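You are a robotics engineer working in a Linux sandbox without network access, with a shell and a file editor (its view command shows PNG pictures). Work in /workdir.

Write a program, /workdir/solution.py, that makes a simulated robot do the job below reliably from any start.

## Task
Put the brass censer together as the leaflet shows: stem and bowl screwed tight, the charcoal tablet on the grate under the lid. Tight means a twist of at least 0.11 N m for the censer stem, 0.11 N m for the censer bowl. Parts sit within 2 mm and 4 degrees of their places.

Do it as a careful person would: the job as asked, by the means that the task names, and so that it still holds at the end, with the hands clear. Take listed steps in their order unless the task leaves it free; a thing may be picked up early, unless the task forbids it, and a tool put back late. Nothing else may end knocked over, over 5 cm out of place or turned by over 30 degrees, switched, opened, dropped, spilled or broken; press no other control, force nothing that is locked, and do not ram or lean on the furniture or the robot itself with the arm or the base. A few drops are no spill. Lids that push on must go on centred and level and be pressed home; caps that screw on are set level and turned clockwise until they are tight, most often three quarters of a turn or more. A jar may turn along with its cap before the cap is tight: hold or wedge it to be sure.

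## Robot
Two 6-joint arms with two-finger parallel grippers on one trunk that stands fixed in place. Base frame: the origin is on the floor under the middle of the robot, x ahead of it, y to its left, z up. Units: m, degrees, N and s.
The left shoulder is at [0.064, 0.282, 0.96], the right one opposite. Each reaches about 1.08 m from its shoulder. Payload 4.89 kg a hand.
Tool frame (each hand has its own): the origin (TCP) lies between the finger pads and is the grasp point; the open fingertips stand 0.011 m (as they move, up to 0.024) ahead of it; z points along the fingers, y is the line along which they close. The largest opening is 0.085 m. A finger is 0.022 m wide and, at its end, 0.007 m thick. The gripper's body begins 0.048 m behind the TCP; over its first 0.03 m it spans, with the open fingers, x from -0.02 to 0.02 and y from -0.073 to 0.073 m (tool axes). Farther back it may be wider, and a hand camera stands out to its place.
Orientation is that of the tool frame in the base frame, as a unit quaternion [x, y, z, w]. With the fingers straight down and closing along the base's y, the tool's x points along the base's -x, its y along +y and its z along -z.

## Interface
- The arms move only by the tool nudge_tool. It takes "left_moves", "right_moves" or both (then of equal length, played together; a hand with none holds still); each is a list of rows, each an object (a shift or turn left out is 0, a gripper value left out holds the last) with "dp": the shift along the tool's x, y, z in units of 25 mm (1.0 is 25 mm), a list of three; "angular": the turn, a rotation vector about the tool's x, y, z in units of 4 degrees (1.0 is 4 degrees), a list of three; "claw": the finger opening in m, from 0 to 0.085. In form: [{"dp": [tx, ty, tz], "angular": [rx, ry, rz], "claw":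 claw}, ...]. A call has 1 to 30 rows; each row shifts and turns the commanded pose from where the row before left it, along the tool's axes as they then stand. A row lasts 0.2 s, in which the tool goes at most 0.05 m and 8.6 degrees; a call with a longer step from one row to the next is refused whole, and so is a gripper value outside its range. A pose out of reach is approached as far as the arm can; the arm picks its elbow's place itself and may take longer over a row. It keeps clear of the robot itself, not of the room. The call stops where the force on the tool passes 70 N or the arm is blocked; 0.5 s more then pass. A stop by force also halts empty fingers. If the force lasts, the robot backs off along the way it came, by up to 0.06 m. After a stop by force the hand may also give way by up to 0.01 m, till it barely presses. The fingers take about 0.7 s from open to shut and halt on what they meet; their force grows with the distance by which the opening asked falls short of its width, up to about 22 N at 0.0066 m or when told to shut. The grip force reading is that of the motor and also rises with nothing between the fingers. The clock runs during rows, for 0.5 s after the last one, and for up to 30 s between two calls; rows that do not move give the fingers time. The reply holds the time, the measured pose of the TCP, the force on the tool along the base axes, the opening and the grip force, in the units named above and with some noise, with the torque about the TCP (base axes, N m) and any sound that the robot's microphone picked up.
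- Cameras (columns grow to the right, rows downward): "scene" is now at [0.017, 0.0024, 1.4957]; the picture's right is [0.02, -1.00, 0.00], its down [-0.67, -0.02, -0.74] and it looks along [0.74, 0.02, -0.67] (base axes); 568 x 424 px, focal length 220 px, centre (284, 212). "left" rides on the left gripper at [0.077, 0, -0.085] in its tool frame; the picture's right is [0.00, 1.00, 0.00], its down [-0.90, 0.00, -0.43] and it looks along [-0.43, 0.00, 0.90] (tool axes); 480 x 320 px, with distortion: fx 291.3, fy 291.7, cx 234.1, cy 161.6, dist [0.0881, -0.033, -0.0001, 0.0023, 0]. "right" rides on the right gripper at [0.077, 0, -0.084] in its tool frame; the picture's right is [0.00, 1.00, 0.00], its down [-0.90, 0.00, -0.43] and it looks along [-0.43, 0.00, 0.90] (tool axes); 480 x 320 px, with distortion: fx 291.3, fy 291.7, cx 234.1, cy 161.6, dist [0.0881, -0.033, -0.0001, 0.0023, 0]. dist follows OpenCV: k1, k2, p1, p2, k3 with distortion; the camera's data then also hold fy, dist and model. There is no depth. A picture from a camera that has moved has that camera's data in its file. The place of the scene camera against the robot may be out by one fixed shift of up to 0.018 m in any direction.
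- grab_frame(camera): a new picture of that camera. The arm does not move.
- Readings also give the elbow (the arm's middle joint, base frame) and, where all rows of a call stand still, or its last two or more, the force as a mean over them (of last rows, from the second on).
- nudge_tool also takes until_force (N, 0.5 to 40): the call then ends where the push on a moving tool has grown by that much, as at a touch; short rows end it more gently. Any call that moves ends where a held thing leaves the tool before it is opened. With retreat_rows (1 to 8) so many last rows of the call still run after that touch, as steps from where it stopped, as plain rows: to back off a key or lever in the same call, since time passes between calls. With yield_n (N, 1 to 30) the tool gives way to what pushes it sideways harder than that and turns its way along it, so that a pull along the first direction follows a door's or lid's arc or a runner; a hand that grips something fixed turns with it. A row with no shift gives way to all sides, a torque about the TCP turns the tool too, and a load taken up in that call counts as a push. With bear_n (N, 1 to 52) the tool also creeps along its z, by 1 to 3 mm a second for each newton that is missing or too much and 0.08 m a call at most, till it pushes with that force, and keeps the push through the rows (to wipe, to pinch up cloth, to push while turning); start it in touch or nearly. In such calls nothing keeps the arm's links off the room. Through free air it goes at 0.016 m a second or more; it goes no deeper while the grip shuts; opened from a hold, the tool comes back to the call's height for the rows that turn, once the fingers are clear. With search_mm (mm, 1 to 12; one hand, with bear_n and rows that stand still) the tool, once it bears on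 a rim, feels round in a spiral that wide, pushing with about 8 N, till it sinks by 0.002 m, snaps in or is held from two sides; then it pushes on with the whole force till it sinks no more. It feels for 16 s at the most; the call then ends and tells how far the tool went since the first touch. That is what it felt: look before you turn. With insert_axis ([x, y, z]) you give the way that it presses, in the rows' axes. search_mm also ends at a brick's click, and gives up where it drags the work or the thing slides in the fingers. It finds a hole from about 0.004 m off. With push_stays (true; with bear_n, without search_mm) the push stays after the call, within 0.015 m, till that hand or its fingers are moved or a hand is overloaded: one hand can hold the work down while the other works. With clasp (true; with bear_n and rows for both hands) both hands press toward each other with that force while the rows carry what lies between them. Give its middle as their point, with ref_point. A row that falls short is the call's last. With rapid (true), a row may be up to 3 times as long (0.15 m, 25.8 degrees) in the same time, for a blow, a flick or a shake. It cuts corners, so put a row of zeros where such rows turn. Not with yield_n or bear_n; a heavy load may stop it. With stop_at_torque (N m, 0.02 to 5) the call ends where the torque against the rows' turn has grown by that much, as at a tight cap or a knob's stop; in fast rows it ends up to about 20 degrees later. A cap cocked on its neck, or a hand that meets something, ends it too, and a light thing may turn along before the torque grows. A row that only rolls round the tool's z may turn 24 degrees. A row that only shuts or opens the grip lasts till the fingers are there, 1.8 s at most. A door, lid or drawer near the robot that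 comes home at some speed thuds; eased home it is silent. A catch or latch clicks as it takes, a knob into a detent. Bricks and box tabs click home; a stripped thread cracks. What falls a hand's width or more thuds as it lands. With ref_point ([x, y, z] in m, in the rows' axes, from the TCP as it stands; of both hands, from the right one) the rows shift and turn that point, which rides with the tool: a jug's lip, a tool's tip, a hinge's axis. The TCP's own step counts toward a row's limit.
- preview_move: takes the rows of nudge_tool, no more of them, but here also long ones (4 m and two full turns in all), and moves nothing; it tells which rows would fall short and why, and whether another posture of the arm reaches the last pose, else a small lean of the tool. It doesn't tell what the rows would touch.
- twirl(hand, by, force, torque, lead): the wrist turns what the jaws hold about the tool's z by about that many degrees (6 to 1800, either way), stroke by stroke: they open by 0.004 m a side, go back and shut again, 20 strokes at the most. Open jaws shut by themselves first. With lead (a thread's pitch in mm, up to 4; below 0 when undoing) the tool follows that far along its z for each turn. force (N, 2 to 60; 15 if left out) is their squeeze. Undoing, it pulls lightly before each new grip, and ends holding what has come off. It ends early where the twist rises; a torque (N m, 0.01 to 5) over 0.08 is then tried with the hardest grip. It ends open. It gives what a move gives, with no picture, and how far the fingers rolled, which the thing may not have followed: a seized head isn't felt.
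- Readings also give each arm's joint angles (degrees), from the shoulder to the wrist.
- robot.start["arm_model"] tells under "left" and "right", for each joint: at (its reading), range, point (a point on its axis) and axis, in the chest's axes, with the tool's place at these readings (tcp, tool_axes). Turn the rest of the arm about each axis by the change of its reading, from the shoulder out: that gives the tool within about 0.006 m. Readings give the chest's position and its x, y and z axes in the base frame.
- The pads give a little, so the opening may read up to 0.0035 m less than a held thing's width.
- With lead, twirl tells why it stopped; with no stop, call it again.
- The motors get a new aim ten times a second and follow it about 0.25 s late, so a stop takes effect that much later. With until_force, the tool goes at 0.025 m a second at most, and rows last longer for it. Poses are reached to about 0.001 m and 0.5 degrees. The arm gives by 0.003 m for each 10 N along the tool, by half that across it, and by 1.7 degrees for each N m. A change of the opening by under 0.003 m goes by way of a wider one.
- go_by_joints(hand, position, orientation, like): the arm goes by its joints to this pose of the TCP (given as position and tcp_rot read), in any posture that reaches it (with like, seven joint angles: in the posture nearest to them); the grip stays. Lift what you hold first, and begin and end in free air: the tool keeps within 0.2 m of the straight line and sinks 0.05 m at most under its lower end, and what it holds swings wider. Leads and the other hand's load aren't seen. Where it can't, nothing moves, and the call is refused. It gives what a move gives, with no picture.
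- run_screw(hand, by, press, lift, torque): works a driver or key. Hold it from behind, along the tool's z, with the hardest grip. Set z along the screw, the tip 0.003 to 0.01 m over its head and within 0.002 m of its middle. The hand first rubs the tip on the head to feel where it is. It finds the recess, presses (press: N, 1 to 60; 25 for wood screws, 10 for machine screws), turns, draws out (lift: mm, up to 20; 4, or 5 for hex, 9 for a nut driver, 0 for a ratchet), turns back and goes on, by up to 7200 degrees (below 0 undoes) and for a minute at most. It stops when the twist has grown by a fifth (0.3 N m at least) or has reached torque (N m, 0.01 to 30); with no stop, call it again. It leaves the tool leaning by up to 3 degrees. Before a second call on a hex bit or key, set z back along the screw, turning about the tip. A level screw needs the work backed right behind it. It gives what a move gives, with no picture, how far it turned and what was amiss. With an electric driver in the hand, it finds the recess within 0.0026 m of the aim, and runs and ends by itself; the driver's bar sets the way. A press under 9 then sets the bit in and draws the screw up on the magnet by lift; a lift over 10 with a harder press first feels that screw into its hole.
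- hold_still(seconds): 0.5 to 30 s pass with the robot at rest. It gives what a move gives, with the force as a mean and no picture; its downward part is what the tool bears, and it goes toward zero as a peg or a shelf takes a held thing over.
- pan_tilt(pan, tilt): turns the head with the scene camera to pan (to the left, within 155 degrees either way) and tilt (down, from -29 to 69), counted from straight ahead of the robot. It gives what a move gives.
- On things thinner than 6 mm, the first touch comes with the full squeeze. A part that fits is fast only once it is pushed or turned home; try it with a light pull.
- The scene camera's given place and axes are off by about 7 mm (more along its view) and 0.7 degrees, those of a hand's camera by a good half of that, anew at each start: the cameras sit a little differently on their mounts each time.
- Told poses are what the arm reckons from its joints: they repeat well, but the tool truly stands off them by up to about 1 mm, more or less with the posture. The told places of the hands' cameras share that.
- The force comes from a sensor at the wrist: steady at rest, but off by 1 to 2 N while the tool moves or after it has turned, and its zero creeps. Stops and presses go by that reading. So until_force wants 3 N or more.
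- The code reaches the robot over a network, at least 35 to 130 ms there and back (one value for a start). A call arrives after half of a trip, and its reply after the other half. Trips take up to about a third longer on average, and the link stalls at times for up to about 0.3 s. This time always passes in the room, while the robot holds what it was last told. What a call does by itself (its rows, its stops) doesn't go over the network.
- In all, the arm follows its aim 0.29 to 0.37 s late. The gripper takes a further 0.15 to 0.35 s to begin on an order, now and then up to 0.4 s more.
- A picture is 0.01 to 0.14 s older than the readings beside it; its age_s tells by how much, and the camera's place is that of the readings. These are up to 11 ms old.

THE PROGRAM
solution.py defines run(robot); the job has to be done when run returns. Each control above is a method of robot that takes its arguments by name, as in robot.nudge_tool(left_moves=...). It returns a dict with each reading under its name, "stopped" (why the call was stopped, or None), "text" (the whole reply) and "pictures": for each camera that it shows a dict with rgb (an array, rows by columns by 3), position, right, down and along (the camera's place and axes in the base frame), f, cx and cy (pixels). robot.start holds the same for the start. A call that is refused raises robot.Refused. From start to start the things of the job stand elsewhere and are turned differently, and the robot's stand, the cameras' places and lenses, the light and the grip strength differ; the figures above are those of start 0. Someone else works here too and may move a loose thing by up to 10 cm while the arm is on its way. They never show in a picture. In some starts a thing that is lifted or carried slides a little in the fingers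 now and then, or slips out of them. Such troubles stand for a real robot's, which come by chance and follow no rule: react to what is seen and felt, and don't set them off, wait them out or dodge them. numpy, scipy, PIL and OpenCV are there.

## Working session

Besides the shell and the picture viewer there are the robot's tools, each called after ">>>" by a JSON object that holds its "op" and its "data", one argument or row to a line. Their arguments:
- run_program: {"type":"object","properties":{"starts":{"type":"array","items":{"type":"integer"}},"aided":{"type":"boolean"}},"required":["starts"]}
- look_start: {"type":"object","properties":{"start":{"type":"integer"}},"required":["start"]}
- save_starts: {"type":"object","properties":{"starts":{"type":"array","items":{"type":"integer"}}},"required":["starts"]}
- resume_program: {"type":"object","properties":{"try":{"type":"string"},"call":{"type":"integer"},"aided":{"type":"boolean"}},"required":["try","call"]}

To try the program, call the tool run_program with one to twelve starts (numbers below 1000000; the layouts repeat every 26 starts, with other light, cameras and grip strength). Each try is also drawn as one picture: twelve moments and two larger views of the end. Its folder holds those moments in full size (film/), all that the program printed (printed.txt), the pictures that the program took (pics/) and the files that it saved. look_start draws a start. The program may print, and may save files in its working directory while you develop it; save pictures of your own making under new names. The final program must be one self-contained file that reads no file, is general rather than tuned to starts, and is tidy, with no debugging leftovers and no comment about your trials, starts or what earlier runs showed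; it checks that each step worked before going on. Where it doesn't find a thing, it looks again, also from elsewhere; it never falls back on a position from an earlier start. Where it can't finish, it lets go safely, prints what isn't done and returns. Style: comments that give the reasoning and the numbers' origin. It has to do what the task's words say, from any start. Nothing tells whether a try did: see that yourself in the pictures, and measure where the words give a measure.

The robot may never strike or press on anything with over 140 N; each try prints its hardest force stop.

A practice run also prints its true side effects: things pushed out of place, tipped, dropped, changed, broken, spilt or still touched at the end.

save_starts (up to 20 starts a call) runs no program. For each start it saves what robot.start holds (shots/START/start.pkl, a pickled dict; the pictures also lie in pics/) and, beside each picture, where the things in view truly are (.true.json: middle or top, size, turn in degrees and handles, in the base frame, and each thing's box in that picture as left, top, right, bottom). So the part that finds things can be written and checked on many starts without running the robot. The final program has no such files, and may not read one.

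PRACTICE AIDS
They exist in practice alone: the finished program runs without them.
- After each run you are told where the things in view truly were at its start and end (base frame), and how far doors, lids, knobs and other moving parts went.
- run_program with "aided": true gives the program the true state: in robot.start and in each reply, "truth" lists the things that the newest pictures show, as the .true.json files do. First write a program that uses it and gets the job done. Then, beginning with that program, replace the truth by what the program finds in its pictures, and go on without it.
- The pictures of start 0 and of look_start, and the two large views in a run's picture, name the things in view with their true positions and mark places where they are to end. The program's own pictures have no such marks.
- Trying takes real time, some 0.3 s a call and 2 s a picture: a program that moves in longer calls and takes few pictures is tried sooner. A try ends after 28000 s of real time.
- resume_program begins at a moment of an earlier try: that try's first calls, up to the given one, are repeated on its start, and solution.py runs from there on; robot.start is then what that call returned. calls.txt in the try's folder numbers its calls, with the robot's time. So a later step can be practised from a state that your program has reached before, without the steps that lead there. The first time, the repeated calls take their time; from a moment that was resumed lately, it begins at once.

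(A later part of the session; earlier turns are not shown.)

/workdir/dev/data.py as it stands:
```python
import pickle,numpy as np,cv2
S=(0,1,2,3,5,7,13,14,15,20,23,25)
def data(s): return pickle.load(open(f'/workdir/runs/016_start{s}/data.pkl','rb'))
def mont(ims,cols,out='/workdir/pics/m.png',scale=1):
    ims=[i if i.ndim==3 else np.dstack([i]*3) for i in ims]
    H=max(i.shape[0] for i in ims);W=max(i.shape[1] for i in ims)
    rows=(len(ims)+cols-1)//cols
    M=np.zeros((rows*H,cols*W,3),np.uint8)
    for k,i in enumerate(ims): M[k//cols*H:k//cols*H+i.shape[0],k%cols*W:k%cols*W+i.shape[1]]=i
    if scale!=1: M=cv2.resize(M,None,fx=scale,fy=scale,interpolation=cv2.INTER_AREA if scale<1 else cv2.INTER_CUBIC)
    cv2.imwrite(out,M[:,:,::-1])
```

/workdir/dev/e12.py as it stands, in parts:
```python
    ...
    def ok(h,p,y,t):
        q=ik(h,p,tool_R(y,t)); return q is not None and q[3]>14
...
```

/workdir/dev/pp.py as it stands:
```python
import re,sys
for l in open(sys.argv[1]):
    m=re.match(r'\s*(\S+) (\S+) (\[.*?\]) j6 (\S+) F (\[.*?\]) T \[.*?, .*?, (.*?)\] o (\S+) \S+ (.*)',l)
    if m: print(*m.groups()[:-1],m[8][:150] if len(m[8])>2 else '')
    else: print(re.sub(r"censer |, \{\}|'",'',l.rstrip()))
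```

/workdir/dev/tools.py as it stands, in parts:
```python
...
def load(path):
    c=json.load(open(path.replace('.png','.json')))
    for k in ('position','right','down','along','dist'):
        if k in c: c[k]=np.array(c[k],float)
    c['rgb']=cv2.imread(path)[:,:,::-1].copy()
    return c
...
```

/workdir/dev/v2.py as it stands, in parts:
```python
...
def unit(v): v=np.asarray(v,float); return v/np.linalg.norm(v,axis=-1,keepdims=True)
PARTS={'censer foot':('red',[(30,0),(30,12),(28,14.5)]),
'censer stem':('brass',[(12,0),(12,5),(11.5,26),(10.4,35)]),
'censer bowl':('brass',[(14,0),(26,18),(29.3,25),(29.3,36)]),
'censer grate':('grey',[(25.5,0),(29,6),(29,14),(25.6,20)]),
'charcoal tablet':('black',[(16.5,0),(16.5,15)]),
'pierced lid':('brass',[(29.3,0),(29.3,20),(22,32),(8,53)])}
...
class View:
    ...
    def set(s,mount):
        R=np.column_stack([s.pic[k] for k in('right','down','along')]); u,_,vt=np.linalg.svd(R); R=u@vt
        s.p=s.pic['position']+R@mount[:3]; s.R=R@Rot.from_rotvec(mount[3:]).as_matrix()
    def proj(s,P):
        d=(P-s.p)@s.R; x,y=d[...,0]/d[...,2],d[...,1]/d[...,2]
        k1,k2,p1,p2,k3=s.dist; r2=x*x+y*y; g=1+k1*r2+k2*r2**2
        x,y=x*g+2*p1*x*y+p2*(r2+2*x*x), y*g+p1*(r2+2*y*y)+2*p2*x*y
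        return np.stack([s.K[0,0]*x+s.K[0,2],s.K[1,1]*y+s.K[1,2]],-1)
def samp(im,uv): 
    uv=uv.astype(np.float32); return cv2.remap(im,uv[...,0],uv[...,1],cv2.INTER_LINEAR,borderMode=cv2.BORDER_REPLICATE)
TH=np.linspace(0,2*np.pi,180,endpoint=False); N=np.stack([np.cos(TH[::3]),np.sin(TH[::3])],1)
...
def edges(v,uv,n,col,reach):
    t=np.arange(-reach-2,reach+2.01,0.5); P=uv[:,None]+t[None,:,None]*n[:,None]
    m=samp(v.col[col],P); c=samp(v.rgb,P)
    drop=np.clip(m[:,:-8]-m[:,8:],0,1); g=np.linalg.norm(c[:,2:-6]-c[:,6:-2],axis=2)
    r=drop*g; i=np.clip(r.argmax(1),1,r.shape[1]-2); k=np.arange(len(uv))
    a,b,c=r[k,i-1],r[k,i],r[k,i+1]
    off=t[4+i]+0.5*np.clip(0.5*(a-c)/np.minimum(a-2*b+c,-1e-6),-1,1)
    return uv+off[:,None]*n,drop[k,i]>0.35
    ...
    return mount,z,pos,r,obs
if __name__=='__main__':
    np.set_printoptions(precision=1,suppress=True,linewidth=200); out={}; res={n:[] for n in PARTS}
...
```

View /workdir/pics/m.png

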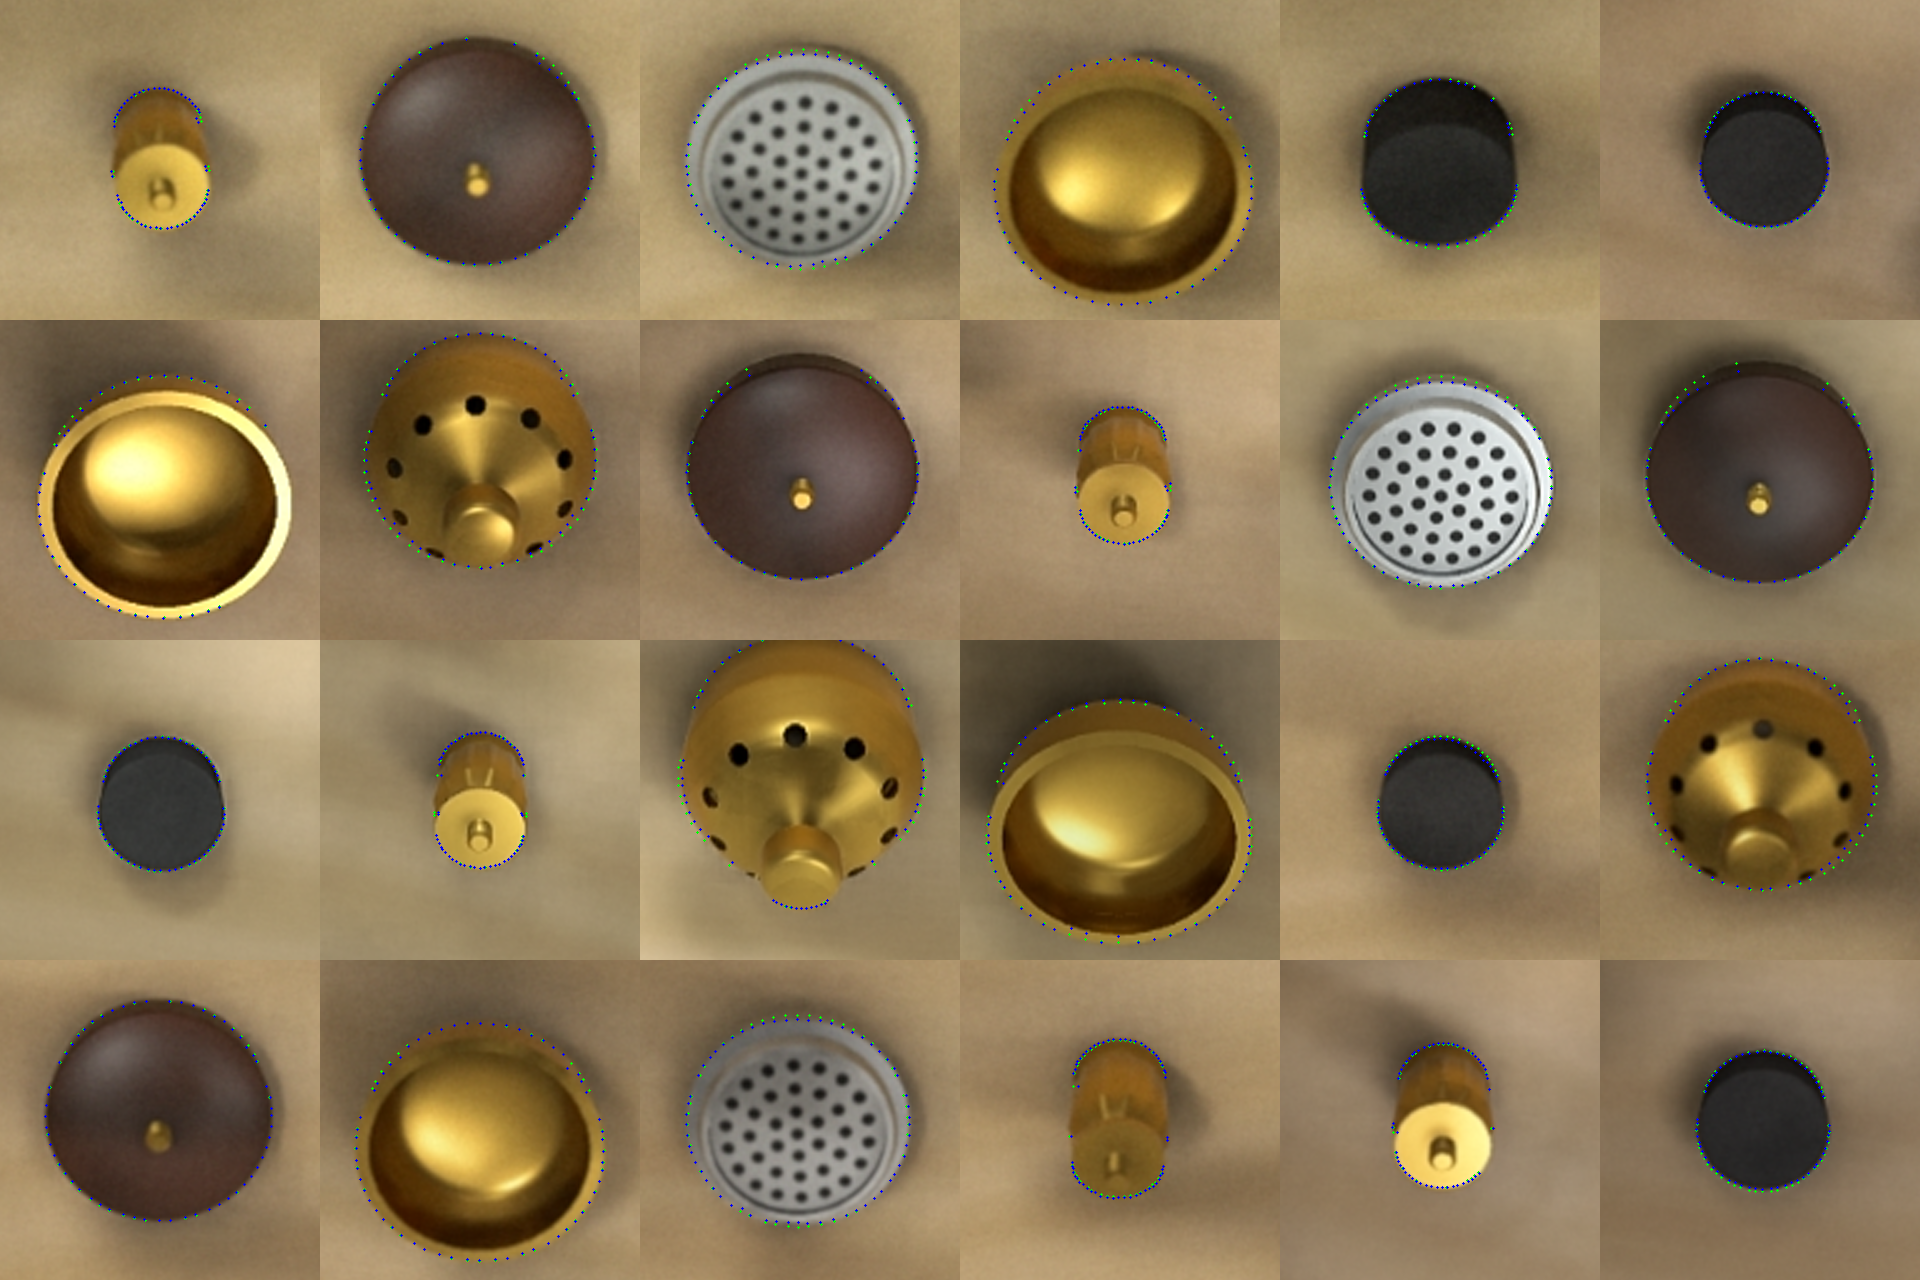

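View /workdir/pics/n.png

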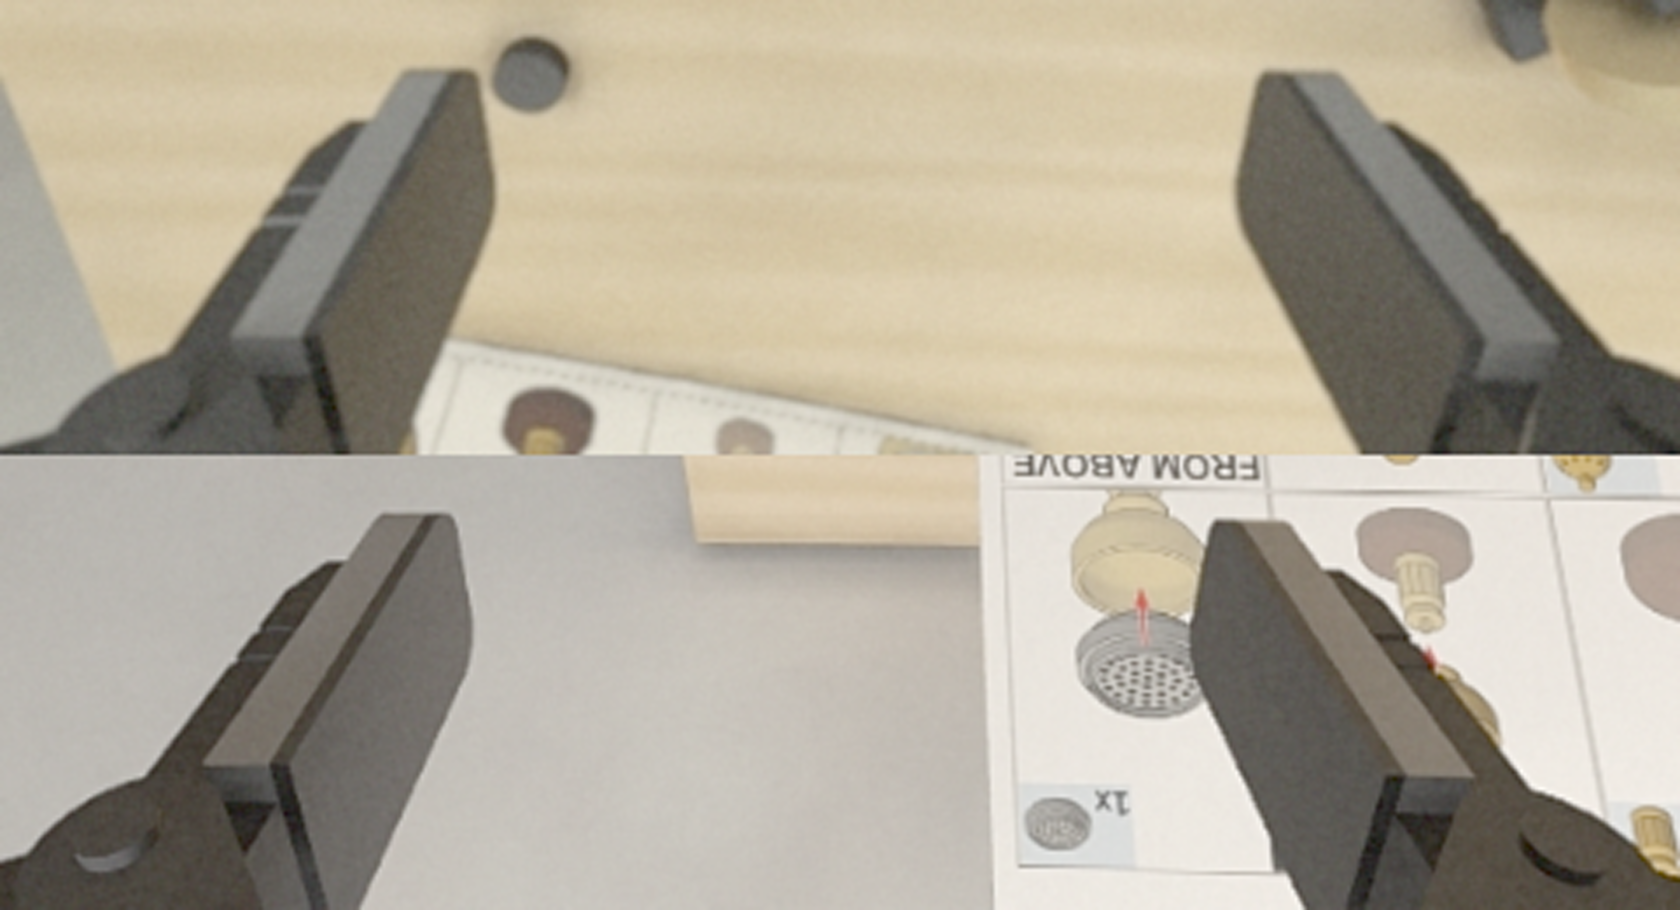

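```bash
cd /workdir/dev; cat > v4.py <<'E'
from v2 import *
import itertools, scipy.sparse as sp
np.set_printoptions(precision=2,suppress=True,linewidth=200)
def tip(w): return 0.0245-0.057+np.sqrt(0.057**2-((w-0.0127)/2)**2)
def finger_mask(v,tcp,w):
    m=np.zeros(v.rgb.shape[:2],np.uint8); t=tip(w)
    for s in(1,-1):
        for hx,th,z0 in((0.0115,0.008,0),(0.008,0.015,0.004),(0.014,0.033,0.031)):
            P=np.array(list(itertools.product((-hx,hx),(s*w/2,s*(w/2+th)),(t-z0,t-0.06))))
            cv2.fillConvexPoly(m,cv2.convexHull(np.round(v.proj(tcp[0]+P@tcp[1].T)).astype(np.int32)),1)
    return cv2.dilate(m,np.ones((7,7)))
def fpts(g):
    # g: half opening, tip z, half width, thickness, tip z of inner edge, far x
    h,t,hx,th,t2,x2=g; P=[];T=[]
    for s in(1,-1):
        for a,b,n in(((hx,h+1.5,t),(hx,h+6,t),8),((7,h,t2),(-7,h,t2),10),((-x2,h,t-4),(-x2,h,t-26),12),((hx,h+th,t-1.5),(hx,h+th,t-5),5)):
            a=np.array(a)*[1,s,1];b=np.array(b)*[1,s,1]
            P+=list(np.linspace(a,b,n)); T+=[unit(b-a)]*n
    return np.array(P)/1000,np.array(T)
G0=np.array([42.6,11.5,11,7.5,11.5,11])
def fedges(v,tcp,im,g,reach):
    P,T=fpts(g); W=lambda P:v.proj(tcp[0]+P@tcp[1].T)
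    uv=W(P); d=unit(W(P+T*1e-3)-uv); n=np.c_[d[:,1],-d[:,0]]
    mid=W(np.c_[0*P[:,0],np.sign(P[:,1])*0.046,0*P[:,0]]); n*=np.sign(((uv-mid)*n).sum(1))[:,None]
    t=np.arange(-reach-1,reach+1.01,0.5); c=samp(im,uv[:,None]+t[None,:,None]*n[:,None]); r=c[:,4:]-c[:,:-4]
    i=np.clip(r.argmax(1),1,r.shape[1]-2); k=np.arange(len(uv)); a,b,c=r[k,i-1],r[k,i],r[k,i+1]
    off=t[2+i]+0.5*np.clip(0.5*(a-c)/np.minimum(a-2*b+c,-1e-6),-1,1)
    return uv+off[:,None]*n,n
def fcal(D,h,g=G0,which=None):
    V=[d for d in D if d['hand']==h]; d=V[1]; v=View(d); tcp=d['tcp']
    im=np.mean([x['rgb'].astype(np.float32).mean(2) for x in (V if which is None else [V[i] for i in which])],0).astype(np.float32); x=np.zeros(6); P=tcp[0]+fpts(g)[0]@tcp[1].T
    for reach in(25,20,10,4,3):
        v.set(x/1000); E,n=fedges(v,tcp,im,g,reach)
        def f(x): v.set(x/1000); return np.r_[((v.proj(P)-E)*n).sum(1),x[3:]/6*reach/3]
        r=least_squares(f,x,loss='soft_l1',f_scale=1); x=r.x
    return x,r.fun[:-3],v,tcp,E,n
def cl(prof): return np.concatenate([np.stack([r*np.cos(TH),r*np.sin(TH),0*TH+z],1) for r,z in prof])/1000
def fit2(v,name,base,free,prof,mask):
    C=cl(prof); base=np.array(base,float)
    for reach in(10,5,2.5):
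        uv=v.proj(base+C); i=(uv@N.T).argmax(0); e,ok=edges(v,uv[i],N,PARTS[name][0],reach)
        ok&=(samp(mask,e[None])[0]==0)&(e>3).all(1)&(e<[476,316]).all(1)
        if ok.sum()<35: return None
        Q,E,n=C[i][ok],e[ok],N[ok]
        f=lambda x:((v.proj(base+np.r_[x,np.zeros(3-len(x))]/1000+Q)-E)*n).sum(1)
        r=least_squares(f,np.zeros(2+free),loss='soft_l1' if reach>5 else 'cauchy',f_scale=reach/4); base[:len(r.x)]+=r.x/1000
    return base,i[ok],E,n,r.fun
if __name__=='__main__':
    PROF={n:np.array(PARTS[n][1],float) for n in PARTS}; g=G0.copy(); names=list(PARTS)
    PROF0={n:PROF[n].copy() for n in PROF}
    for rnd in range(2):
        cams=[];obs=[];x0=[*g];views=[]; off={}
        for n in names: off[n]=len(x0); x0+=list(PROF[n].ravel())
        nm=len(x0); prior=[*G0]+[q for n in names for q in PROF0[n].ravel()]; sig=[1]*6+[s for n in names for r,z in PROF0[n] for s in(0.5,0.7 if z else 0.001)]
        def add(val,pr,sg): k=len(x0); x0.extend(val); prior.extend(pr); sig.extend(sg); return k
        for s in S:
            D=data(s)
            for h in('left','right'):
                x,res,fv,tcp,E,n=fcal(D,h,g); km=add([*x,0],[0]*7,[4,4,4,7,7,7,1]); cams.append((s,h,km,fv,tcp,E,n,x)); pos={}
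                for d in D:
                    if d['hand']!=h or d['tag']=='survey': continue
                    v=View(d,x/1000); mask=finger_mask(v,d['tcp'],0.0852); kv=add([0]*3,[0]*3,[0.25]*3); views.append((v,km,kv))
                    for nme in names:
                        if nme not in d['seen']: continue
                        c=d['truth'][nme]['centre']
                        if np.linalg.norm(c-v.p)>0.27: continue
                        r=fit2(v,nme,[*c[:2],0.74],True,PROF[nme],mask)
                        if r is None or np.linalg.norm(r[0]-[*c[:2],0.74])>0.008 or np.median(abs(r[4]))>0.5: continue
                        key=(nme,c[0],c[1])
                        if key not in pos: pos[key]=add([0,0],[0,0],[0.8,0.8])
                        obs.append((v,km,kv,pos[key],key,*r[1:4]))
        x0,prior,sig=map(np.array,(x0,prior,sig))
        def F(x):
            out=[]; P=fpts(x[:6])[0]; C={n:cl(x[off[n]:off[n]+PROF[n].size].reshape(-1,2)) for n in names}
            for s,h,km,fv,tcp,E,n,_ in cams: fv.set(x[km:km+6]/1000); out.append(((fv.proj(tcp[0]+P@tcp[1].T)-E)*n).sum(1))
            for v,km,kv in views: v.set(x[km:km+6]/1000); v.p=v.p+x[kv:kv+3]/1000
            for v,km,kv,kp,key,i,E,n in obs: out.append(((v.proj(np.array([key[1]+x[kp]/1000,key[2]+x[kp+1]/1000,0.74+x[km+6]/1000])+C[key[0]][i])-E)*n).sum(1))
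            return np.concatenate(out)
        rows=[]
        for s,h,km,fv,tcp,E,n,_ in cams: rows+=[[*range(6),*range(km,km+6)]]*len(E)
        for v,km,kv,kp,key,i,E,n in obs: rows+=[[*range(off[key[0]],off[key[0]]+PROF[key[0]].size),*range(km,km+7),*range(kv,kv+3),kp,kp+1]]*len(E)
        Sp=sp.lil_matrix((len(rows),len(x0)))
        for i,r in enumerate(rows): Sp.rows[i]=sorted(r); Sp.data[i]=[1]*len(r)
        from scipy.optimize._numdiff import approx_derivative
        x=x0.astype(float)
        for it in range(8):
            r=F(x); J=approx_derivative(F,x,method='2-point',abs_step=1e-3,sparsity=Sp,f0=r); w=1/(1+(r/0.5)**2)/0.7**2
            A=(J.T@sp.diags(w)@J).toarray()+np.diag(1/sig**2); x=x-np.linalg.solve(A,J.T@(w*r)+(x-prior)/sig**2)
        g=x[:6]; print('finger',g,'med',np.median(abs(r)),len(obs))
        for n in names: PROF[n]=x[off[n]:off[n]+PROF[n].size].reshape(-1,2); print(n,PROF[n].round(1).tolist())
    cal={}
    for s,h,km,fv,tcp,E,n,xf in cams:
        def at(m):
            fv.set(m/1000); return fv.p.copy(),fv.R.copy()
        (p1,R1),(p2,R2)=at(x[km:km+6]),at(xf); P=tcp[0]+tcp[1]@[0,0,0.02]; e=tcp[1].T@(p2+R2@R1.T@(P-p1)-P)*1000
        print(s,h[0],x[km:km+7],'finger-only rot',xf[3:],'err at grip',e); cal[s,h]=x[km:km+7]
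    pickle.dump((cal,g,PROF),open('cal2.pkl','wb'))
E
time python v4.py
```

```text
finger [42.94  8.7   9.56  7.23 10.77 11.5 ] med 0.13607250857633355 159
censer foot [[29.2, 0.0], [29.7, 12.7], [28.8, 13.6]]
censer stem [[11.9, 0.0], [11.4, 4.9], [11.3, 25.8], [10.4, 35.2]]
censer bowl [[13.6, 0.0], [26.1, 18.3], [28.1, 22.3], [28.9, 36.6]]
censer grate [[25.5, 0.0], [28.2, 7.1], [29.0, 13.6], [25.6, 20.0]]
charcoal tablet [[16.1, 0.0], [16.4, 14.2]]
pierced lid [[28.6, -0.0], [28.6, 19.9], [21.9, 31.8], [7.4, 54.7]]
finger [42.87  8.59  9.7   7.26 10.59 11.25] med 0.13907552645097168 233
censer foot [[29.3, -0.0], [29.7, 12.5], [28.8, 13.6]]
censer stem [[11.9, 0.0], [12.0, 5.0], [11.3, 25.8], [10.4, 35.1]]
censer bowl [[13.4, 0.0], [26.2, 18.1], [28.1, 22.0], [28.9, 36.3]]
censer grate [[25.5, 0.0], [28.3, 9.8], [29.2, 13.5], [25.7, 19.3]]
charcoal tablet [[16.0, 0.0], [16.3, 14.3]]
pierced lid [[28.7, -0.0], [28.7, 19.2], [21.9, 31.7], [7.7, 54.4]]
0 l [-2.39 -3.39 -0.51 -3.31  4.64  2.5   1.45] finger-only rot [-0.29  1.52  2.48] err at grip [-0.03 -0.03  0.05]
0 r [ 0.68  1.29 -2.52 -6.04 -4.63  4.29  1.58] finger-only rot [-1.56  1.36  4.35] err at grip [ 0.05  0.05 -0.07]
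1 l [-5.53  0.47  3.16 -6.92  4.33  0.19  0.23] finger-only rot [0.35 2.32 0.34] err at grip [ 0.09 -0.01  0.03]
1 r [ 4.31 -1.98 -3.39 -3.44 -1.68  4.38  0.31] finger-only rot [-0.14  1.56  2.98] err at grip [-0.01 -0.01 -0.  ]
2 l [ 0.6  -1.79  0.4  -2.6   0.64  1.75  0.67] finger-only rot [0.13 1.38 2.13] err at grip [-0.13  0.04  0.19]
2 r [-2.86 -3.21 -1.81 -1.19  2.58  5.18  0.59] finger-only rot [-0.85 -1.63  5.36] err at grip [-0.02 -0.02 -0.04]
3 l [ 1.26  1.72 -6.49  4.09 -1.44  5.7   0.39] finger-only rot [0.91 1.   5.73] err at grip [-0.18  0.02  0.08]
3 r [ 0.51  0.37  2.92 -8.84  3.84  2.5   1.09] finger-only rot [-1.95  2.53  3.64] err at grip [ 0.09  0.03 -0.04]
5 l [ 1.91  1.51  1.86  5.79 -1.69 -0.24  0.05] finger-only rot [ 1.6  -0.17 -0.59] err at grip [-0.22  0.    0.14]
5 r [ 3.07 -4.03 -5.76 -5.09 -7.67 -1.64  0.54] finger-only rot [-0.25 -1.62 -2.64] err at grip [ 0.04  0.01 -0.04]
7 l [-0.98 -0.52 -1.45  4.02  3.21  5.81  2.47] finger-only rot [0.09 0.25 5.45] err at grip [-0.16 -0.03  0.01]
7 r [ 3.15 -0.83  4.85 -8.18 -2.64 -0.93  0.02] finger-only rot [-2.22 -0.6  -0.92] err at grip [ 0.1   0.03 -0.08]
13 l [-0.9   2.48 -4.23 -7.12 -4.02  4.27 -0.36] finger-only rot [-0.27 -0.49  3.76] err at grip [ 0.04 -0.    0.06]
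13 r [ 3.6   1.61  3.95 -2.63  3.53  4.08  0.3 ] finger-only rot [-1.42  4.06  5.3 ] err at grip [-0.06  0.09 -0.03]
14 l [  1.61  -5.15   8.84  -1.46  -5.22 -10.99   0.57] finger-only rot [ -3.86  -4.06 -12.34] err at grip [-0.08 -0.01  0.02]
14 r [-0.53  3.29 -1.36 -1.6  -2.52 -7.68  1.35] finger-only rot [-1.73 -1.39 -9.18] err at grip [-0.1  -0.04 -0.01]
15 l [-5.21 -1.87  0.01  3.22 -1.46  5.7   0.23] finger-only rot [ 0.6  -0.13  3.7 ] err at grip [-0.17 -0.07  0.11]
15 r [ -0.25   3.25 -12.95   5.75  -6.34  -2.98   1.12] finger-only rot [ 0.28 -0.79 -3.78] err at grip [-0.2   0.    0.02]
20 l [-2.22 -4.21 -0.45 -2.1  -9.31 -3.97  1.23] finger-only rot [-2.02 -3.28 -4.81] err at grip [-0.01  0.01 -0.01]
20 r [-3.48 -0.71  6.74  0.41  4.15 -8.26  0.75] finger-only rot [-4.72 -0.51 -5.44] err at grip [-0.18  0.06  0.02]
23 l [ 1.81  2.48 -1.78 12.31 -0.15 -9.51  0.69] finger-only rot [ 1.93 -0.1  -9.95] err at grip [-0.41 -0.02  0.21]
23 r [-4.93 -6.62  0.41 -5.05  6.26 -0.59 -0.42] finger-only rot [-2.12 -1.74  0.14] err at grip [ 0.13 -0.05 -0.12]
25 l [-1.56 -2.82 -3.03 -0.09  1.98  0.76  0.12] finger-only rot [ 0.44 -0.06  1.11] err at grip [-0.19 -0.    0.19]
25 r [ 0.83  0.94 -4.91 -6.2  -2.41  1.81  0.89] finger-only rot [-0.76 -0.68 -0.09] err at grip [ 0.34 -0.12 -0.36]
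real	0m29.493s
user	0m28.190s
sys	0m1.376s
```

```bash
cd /workdir; cat > dev/lay.py <<'E'
import json,glob,numpy as np,pickle
NAMES=['censer foot','censer stem','censer bowl','censer grate','charcoal tablet','pierced lid']
def layout(s):
    T={}
    for f in glob.glob(f'/workdir/shots/{s}/pics/*.true.json'):
        j=json.load(open(f)); j=j if isinstance(j,list) else j.get('things',j)
        for t in j:
            if 'centre' in t: T[t['name']]=t['centre']
    return T
if __name__=='__main__':
  for s in range(26):
    T=layout(s); st=pickle.load(open(f'/workdir/shots/{s}/start.pkl','rb'))
    d=lambda n,y:int(100*np.hypot(T[n][0]-.06,T[n][1]-y)) if n in T else 0
    print(s,'L',[d(n,.42) for n in NAMES],'R',[d(n,-.42) for n in NAMES],np.round(st['left_position'],2),np.round(st['right_position'],2))
E
python dev/lay.py; python dev/pp.py runs/012_start17/printed.txt | cut -c1-150 | tail -62 | awk '{print $1,$5,$7,$11,$12,$13,$14}' | paste - - ; python dev/pp.py runs/014_start17/printed.txt | cut -c1-150 | tail -18
```

```text
0 L [91, 86, 101, 83, 98, 77] R [99, 73, 105, 85, 87, 95] [0.71 0.3  0.99] [ 0.5  -0.26  1.07]
1 L [79, 77, 89, 81, 97, 96] R [94, 100, 92, 83, 100, 84] [0.64 0.34 1.04] [ 0.54 -0.15  1.  ]
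2 L [86, 75, 87, 103, 87, 101] R [82, 88, 108, 101, 94, 113] [0.64 0.38 1.02] [ 0.66 -0.28  1.03]
3 L [99, 90, 73, 87, 110, 75] R [88, 115, 102, 82, 105, 86] [0.65 0.25 1.04] [ 0.72 -0.35  1.  ]
4 L [79, 93, 71, 78, 85, 91] R [89, 75, 81, 77, 71, 82] [0.63 0.3  1.08] [ 0.62 -0.3   1.06]
5 L [86, 90, 100, 98, 84, 89] R [94, 91, 96, 104, 101, 110] [0.7  0.39 1.02] [ 0.54 -0.15  1.06]
6 L [88, 82, 71, 70, 89, 78] R [97, 88, 99, 85, 104, 74] [0.56 0.34 0.98] [ 0.63 -0.22  1.06]
7 L [75, 83, 111, 98, 100, 93] R [98, 82, 100, 99, 83, 85] [0.62 0.4  0.99] [ 0.59 -0.23  1.  ]
8 L [83, 90, 87, 74, 100, 99] R [90, 67, 105, 79, 81, 88] [0.54 0.14 1.03] [ 0.51 -0.22  1.07]
9 L [81, 74, 77, 86, 105, 89] R [79, 83, 96, 75, 93, 96] [0.52 0.2  1.06] [ 0.53 -0.19  1.07]
10 L [72, 88, 97, 81, 81, 90] R [81, 109, 103, 91, 100, 90] [0.59 0.33 1.  ] [ 0.65 -0.07  0.99]
11 L [77, 89, 78, 87, 89, 95] R [76, 84, 88, 74, 66, 92] [0.53 0.17 1.07] [ 0.7  -0.32  1.04]
12 L [66, 79, 90, 81, 88, 77] R [93, 93, 95, 86, 101, 74] [0.55 0.44 1.03] [ 0.56 -0.06  1.07]
13 L [102, 89, 80, 90, 100, 98] R [85, 68, 73, 84, 76, 94] [0.64 0.06 0.98] [ 0.56 -0.42  1.  ]
14 L [84, 98, 73, 78, 78, 94] R [80, 89, 70, 94, 63, 75] [0.67 0.27 0.98] [ 0.65 -0.34  1.07]
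15 L [88, 79, 74, 89, 90, 86] R [115, 86, 93, 76, 97, 101] [0.62 0.49 1.04] [ 0.56 -0.06  1.03]
16 L [90, 100, 88, 105, 82, 73] R [81, 98, 95, 90, 83, 86] [0.57 0.16 1.08] [ 0.62 -0.36  1.06]
17 L [82, 65, 78, 81, 73, 89] R [72, 77, 82, 95, 85, 86] [0.65 0.33 1.08] [ 0.52 -0.2   1.03]
18 L [84, 68, 84, 79, 76, 99] R [106, 91, 89, 78, 96, 101] [0.49 0.45 1.09] [ 0.59 -0.13  1.06]
19 L [87, 77, 80, 86, 74, 98] R [91, 73, 108, 102, 77, 91] [0.6  0.21 1.  ] [ 0.54 -0.16  1.04]
20 L [83, 77, 90, 84, 91, 72] R [76, 90, 85, 95, 102, 69] [0.49 0.28 1.07] [ 0.59 -0.29  1.01]
21 L [80, 96, 90, 83, 81, 93] R [93, 101, 103, 78, 102, 90] [0.58 0.42 1.03] [ 0.53 -0.19  1.05]
22 L [78, 80, 97, 90, 85, 87] R [93, 82, 100, 90, 111, 101] [0.54 0.29 1.06] [ 0.54 -0.17  0.98]
23 L [80, 91, 82, 85, 66, 78] R [91, 96, 115, 108, 86, 79] [0.67 0.39 1.03] [ 0.6  -0.17  1.01]
24 L [91, 78, 64, 79, 87, 99] R [84, 107, 92, 86, 97, 95] [0.62 0.4  1.09] [ 0.68 -0.2   0.98]
25 L [76, 87, 98, 84, 96, 107] R [74, 84, 94, 70, 81, 92] [0.54 0.16 1.02] [ 0.68 -0.35  1.  ]
R 0.7592] [-6.8, 0.0589   	turn 0.7883] [2.1, 0.0236   
R 0.7593] [-7.1, 0.0589   	still 0.7882] [2.4, 0.0236   
truth 0.753], 0, [0.625, -0.061, 0.779], -136.0,	turn 0.7879] [2.3, 0.0236   
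R 0.7593] [-6.8, 0.0589   	turn 0.7878] [2.1, 0.0229   
R 0.7592] [-6.8, 0.0589   	still 0.7878] [2.1, 0.0229   
truth 0.753], 0, [0.625, -0.06, 0.779], -136.0,	turn 0.7876] [3.2, 0.0232   
R 0.7593] [-7.5, 0.0589   	turn 0.7875] [0.0, 0.0232   
R 0.7594] [-5.7, 0.0589   	still 0.7875] [2.0, 0.0232   
truth 0.753], 0, [0.625, -0.06, 0.779], -137.0,	turn 0.7874] [0.8, 0.0236   
R 0.7594] [-5.2, 0.0589   	turn 0.7874] [0.4, 0.0232   
R 0.7593] [-4.5, 0.0589   	still 0.7874] [0.7, 0.0232   
truth 0.753], 0, [0.625, -0.06, 0.779], -136.0,	turn 0.7874] [-0.4, 0.0232   
R 0.7593] [-3.8, 0.0589   	turn 0.7874] [-0.4, 0.0229   
R 0.7593] [-3.6, 0.0589   	still 0.7874] [-0.6, 0.0229   
truth 0.753], 0, [0.626, -0.061, 0.779], -137.0,	turn 0.7873] [0.3, 0.0232   
R 0.7593] [-4.0, 0.0589   	turn 0.7873] [0.4, 0.0236   
R 0.7593] [-3.9, 0.0589   	still 0.7873] [0.6, 0.0236   
truth 0.753], 0, [0.626, -0.061, 0.779], -136.0,	turn 0.7873] [1.1, 0.0229   
R 0.7593] [-4.7, 0.0589   	turn 0.7874] [0.8, 0.0232   
R 0.7593] [-4.6, 0.0589   	still 0.7874] [0.6, 0.0232   
truth 0.753], 0, [0.626, -0.061, 0.779], -137.0,	turn 0.7873] [1.9, 0.0232   
R 0.7593] [-5.6, 0.0589   	turn 0.7872] [1.5, 0.0236   
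R 0.7593] [-5.9, 0.0589   	still 0.7872] [1.7, 0.0236   
truth 0.753], 0, [0.625, -0.061, 0.779], -137.0,	turn 0.7873] [3.2, 0.0232   
R 0.7594] [-7.4, 0.0589   	turn 0.7873] [2.4, 0.0232   
R 0.7594] [-6.2, 0.0589   	still 0.7873] [3.4, 0.0232   
truth 0.753], 0, [0.625, -0.06, 0.779], -136.0,	turn 0.7873] [4.0, 0.0229   
R 0.7594] [-8.4, 0.0589   	turn 0.7873] [2.0, 0.0232   
R 0.7595] [-6.7, 0.0589   	still 0.7873] [2.1, 0.0232   
truth 0.753], 0, [0.625, -0.06, 0.779], -137.0,	open 0.7871] [1.1, 0.0335   
still 0.7872] [0.9, 0.0335   	truth 0.753], 0, [0.626, -0.06, 0.779], -136.0,
turn 352.8 [0.6257, -0.0606, 0.834] -29.6 [0.2, 6.7, 0.2] 0.1 0.0583 
STOP stopped in row 2 (left hand): the torque grew by the amount asked; the commanded pose is now the measured one
turn 358.4 [0.6251, -0.0606, 0.8338] 88.4 [-1.5, 1.3, 0.4] -0.19 0.0577 
   truth [(foot, [0.625, -0.061, 0.753], -167.0, 0, [0.74, 0.765]), (stem, [0.625, -0.061, 0.779], -136.0, 0, [0.758, 0.8]), (bowl, [0.625, -0.061, 0.
shut 364.2 [0.626, -0.0608, 0.8341] 30.5 [0.9, 3.0, -2.5] -0.04 0.0583 
step 365.5 [0.626, -0.0608, 0.8341] 30.2 [0.9, 3.4, -2.3] 0.07 0.0583 
step 366.8 [0.626, -0.0608, 0.8341] 30.1 [0.8, 3.4, -2.2] 0.14 0.0583 
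step 368.1 [0.626, -0.0609, 0.8341] 29.4 [0.9, 3.3, -2.7] 0.16 0.0583 
step 369.4 [0.626, -0.0609, 0.8341] 28.7 [0.8, 3.2, -2.1] 0.15 0.0583 
step 370.8 [0.626, -0.0609, 0.8341] 28.7 [0.7, 3.2, -1.9] 0.15 0.0583 
step 372.1 [0.626, -0.0609, 0.8341] 28.1 [0.5, 3.8, -3.0] 0.16 0.0583 
step 373.4 [0.626, -0.0609, 0.8341] 27.4 [0.5, 3.7, -2.6] 0.16 0.0583 
step 374.7 [0.626, -0.0609, 0.8341] 26.7 [0.7, 3.5, -3.1] 0.16 0.0583 
step 376.2 [0.626, -0.0613, 0.8341] 22.4 [1.2, 3.0, -2.8] 0.35 0.0583 
step 377.7 [0.6263, -0.0609, 0.8341] 17.2 [2.3, 2.2, -3.0] 0.23 0.0577 
step 379.2 [0.6254, -0.0608, 0.8342] 13.1 [1.8, 0.1, -2.9] 0.62 0.0577 
   truth [(foot, [0.623, -0.061, 0.753], -171.0, 0, [0.74, 0.765]), (stem, [0.623, -0.061, 0.779], -143.0, 0, [0.758, 0.8]), (bowl, [0.622, -0.06, 0.8
open 381.0 [0.6256, -0.0609, 0.8342] 13.1 [1.0, 4.7, -2.4] -0.05 0.0853 
```

```bash
cd /workdir; python -c "
import pickle
st=pickle.load(open('shots/3/start.pkl','rb'))
print(st.keys()); print(st['arm_model'])"; cat dev/e9.py; grep -h STOP runs/01[1-5]*/printed.txt | sort | uniq -c | head
```

```text
dict_keys(['stopped', 'text', 'clock', 'left_position', 'left_tcp_rot', 'left_wrist_force', 'left_wrist_torque', 'left_opening', 'left_grasp_force', 'left_joint angles', 'left_elbow', 'right_position', 'right_tcp_rot', 'right_wrist_force', 'right_wrist_torque', 'right_opening', 'right_grasp_force', 'right_joint angles', 'right_elbow', 'chest position', 'chest axes', 'head pan, tilt', 'pictures', 'arm_model'])
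{'left': {'at': [3.33, 16.1, 0.0, 86.12, 102.22, 90.0, 3.33], 'range': [[-170.0, 170.0], [-95.0, 112.0], [0.0, 0.0], [2.0, 164.0], [-66.0, 273.0], [-170.0, 170.0], [-175.0, 175.0]], 'point': [[0.06, 0.42, 0.0], [0.052, 0.2822, 0.0], [0.052, 0.2822, 0.0], [0.1773, 0.4062, 0.4083], [0.5597, 0.3839, 0.3254], [0.5523, 0.2571, 0.3254], [0.6522, 0.2513, 0.2254]], 'axis': [[0.0, 0.0, -1.0], [0.0581, 0.9983, 0.0], [0.0, 0.0, 0.0], [0.0581, 0.9983, 0.0], [-0.0581, -0.9983, 0.0], [0.9983, -0.0581, 0.0], [0.0, 0.0, 1.0]], 'slides': [False, False, False, False, False, False, False], 'tcp': [0.6522, 0.2513, 0.0833], 'tool_axes': [[-1.0, 0.0, 0.0], [0.0, 1.0, 0.0], [0.0, 0.0, -1.0]]}, 'right': {'at': [-5.69, 23.27, 0.0, 82.1, 105.47, 90.16, -5.71], 'range': [[-170.0, 170.0], [-95.0, 112.0], [0.0, 0.0], [2.0, 164.0], [-66.0, 273.0], [-170.0, 170.0], [-175.0, 175.0]], 'point': [[0.06, -0.42, 0.0], [0.0737, -0.2827, 0.0], [0.0737, -0.2827, 0.0], [0.2277, -0.4297, 0.3904], [0.6039, -0.4672, 0.2865], [0.6165, -0.3408, 0.2865], [0.7161, -0.351, 0.1867]], 'axis': [[0.0, 0.0, 1.0], [0.0992, 0.9951, 0.0], [0.0, 0.0, 0.0], [0.0992, 0.9951, 0.0], [-0.0992, -0.9951, 0.0], [-0.9951, 0.0992, -0.0018], [0.0015, -0.003, -1.0]], 'slides': [False, False, False, False, False, False, False], 'tcp': [0.7163, -0.3514, 0.0447], 'tool_axes': [[-1.0, -0.0003, -0.0015], [-0.0003, 1.0, -0.003], [0.0015, -0.003, -1.0]]}}
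def dz(mm,n=1,ang=0): return [{'dp':[0,0,mm/25/n],'angular':[0,0,ang/4/n]}]*n
def run(robot):
    b=Bot(robot)
    N=['censer foot','censer stem']
    def go(rows,**k):
        b.last=robot.nudge_tool(left_moves=rows,**k); return b.last
    b.claw('left',0); show('push',go(dz(2)+[{}]*3))
    show('turn',go(dz(0,12,180)+[{}]*3)); truth(b,'left',N)
    go(dz(-1.5)); b.claw('left',0.034); show('free',go(dz(0,9,-180)+[{}]*3));b.claw('left',0); show('push',go(dz(1)+[{}]*3))
    for i in range(24):
        r=go(dz(0,4,10)); show('turn',r); show('     R',r,'right')
        if i%2:
            show('still',go([{}]*5)); truth(b,'left',N)
    show('open',b.claw('left',0.034));show('still',go([{}]*5)); truth(b,'left',N)
      1 STOP stopped in row 2 (left hand): the torque grew by the amount asked; the commanded pose is now the measured one
```

```bash
cd /workdir; python dev/pp.py runs/012_start17/printed.txt | grep -v -e '^R' -e truth | awk '{print substr($1,1,2),$6,$10}' | paste -sd'|'; tail -3 runs/014_start17/printed.txt | cut -c1-400; tail -5 runs/014_start17/calls.txt | cut -c1-300; grep -h "^down\|^above" runs/014_start17/printed.txt runs/011_start17/printed.txt | cut -c1-140
```

```text
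pu 139.9 0.07|tu -40.1 -0.02|fr 139.9 0.07|pu 139.9 0.08|tu 129.7 0.1|tu 120.0 0.09|st 119.9 0.09|tu 109.8 0.06|tu 99.9 0.07|st 99.9 0.08|tu 90.3 0.21|tu 80.3 0.24|st 80.3 0.24|tu 70.0 0.21|tu 60.1 0.07|st 60.1 0.08|tu 50.7 0.43|tu 40.5 0.33|st 40.4 0.31|tu 30.2 0.25|tu 20.3 0.17|st 20.3 0.15|tu 10.0 0.1|tu 0.8 0.42|st 0.8 0.42|tu -9.6 0.29|tu -19.8 0.15|st -19.8 0.15|tu -30.1 0.02|tu -39.3 0.36|st -39.4 0.32|tu -49.4 0.26|tu -59.4 0.19|st -59.4 0.14|tu -69.9 0.11|tu -79.9 0.07|st -79.9 0.04|tu -89.6 0.37|tu -99.7 0.18|st -99.6 0.21|op -100.1 -0.06|st -100.1 -0.07
step 379.2 [0.6254, -0.0608, 0.8342] j6 13.1 F [1.8, 0.1, -2.9] T [-0.7, -0.05, 0.62] o 0.0577 28.4 {}
   truth [('censer foot', [0.623, -0.061, 0.753], -171.0, 0, [0.74, 0.765]), ('censer stem', [0.623, -0.061, 0.779], -143.0, 0, [0.758, 0.8]), ('censer bowl', [0.622, -0.06, 0.811], 17.0, 0, [0.793, 0.83])]
open 381.0 [0.6256, -0.0609, 0.8342] j6 13.1 F [1.0, 4.7, -2.4] T [-0.69, 0.08, -0.05] o 0.0853 0.1 {}
222 376.2 s nudge_tool
223 377.7 s nudge_tool
224 379.2 s nudge_tool
225 379.3 s grab_frame
226 381.0 s nudge_tool
above 250.3 [0.6254, -0.0608, 0.8441] j6 89.9 F [-0.9, -2.3, 1.4] T [0.34, -0.09, 0.04] o 0.058 31.1 {}
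down 251.9 [0.6254, -0.0607, 0.8422] j6 89.9 F [0.0, -2.3, 1.0] T [0.35, 0.05, 0.05] o 0.058 30.4 {}
down 253.4 [0.6256, -0.0607, 0.8405] j6 89.9 F [-0.6, -2.6, 1.1] T [0.38, -0.04, 0.05] o 0.058 30.8 {}
down 254.9 [0.6255, -0.0609, 0.8391] j6 89.9 F [-0.7, -2.7, 1.4] T [0.41, -0.05, 0.06] o 0.058 30.5 {}
down 256.4 [0.6255, -0.0606, 0.8373] j6 89.9 F [-1.3, -2.6, 2.4] T [0.36, -0.1, 0.05] o 0.0577 30.2 {}
down 257.9 [0.6256, -0.0607, 0.8372] j6 89.9 F [-2.0, -2.0, 6.8] T [0.37, -0.08, 0.05] o 0.0577 30.4 {}
above 96.9 [0.6247, -0.0602, 0.7985] j6 139.9 F [-1.2, -4.4, 2.5] T [0.64, -0.06, 0.07] o 0.0232 30.2 {}
down 100.2 [0.6249, -0.0599, 0.7917] j6 139.9 F [1.5, -5.2, 6.4] T [0.71, -0.11, 0.07] o 0.0232 30.8 {}
```

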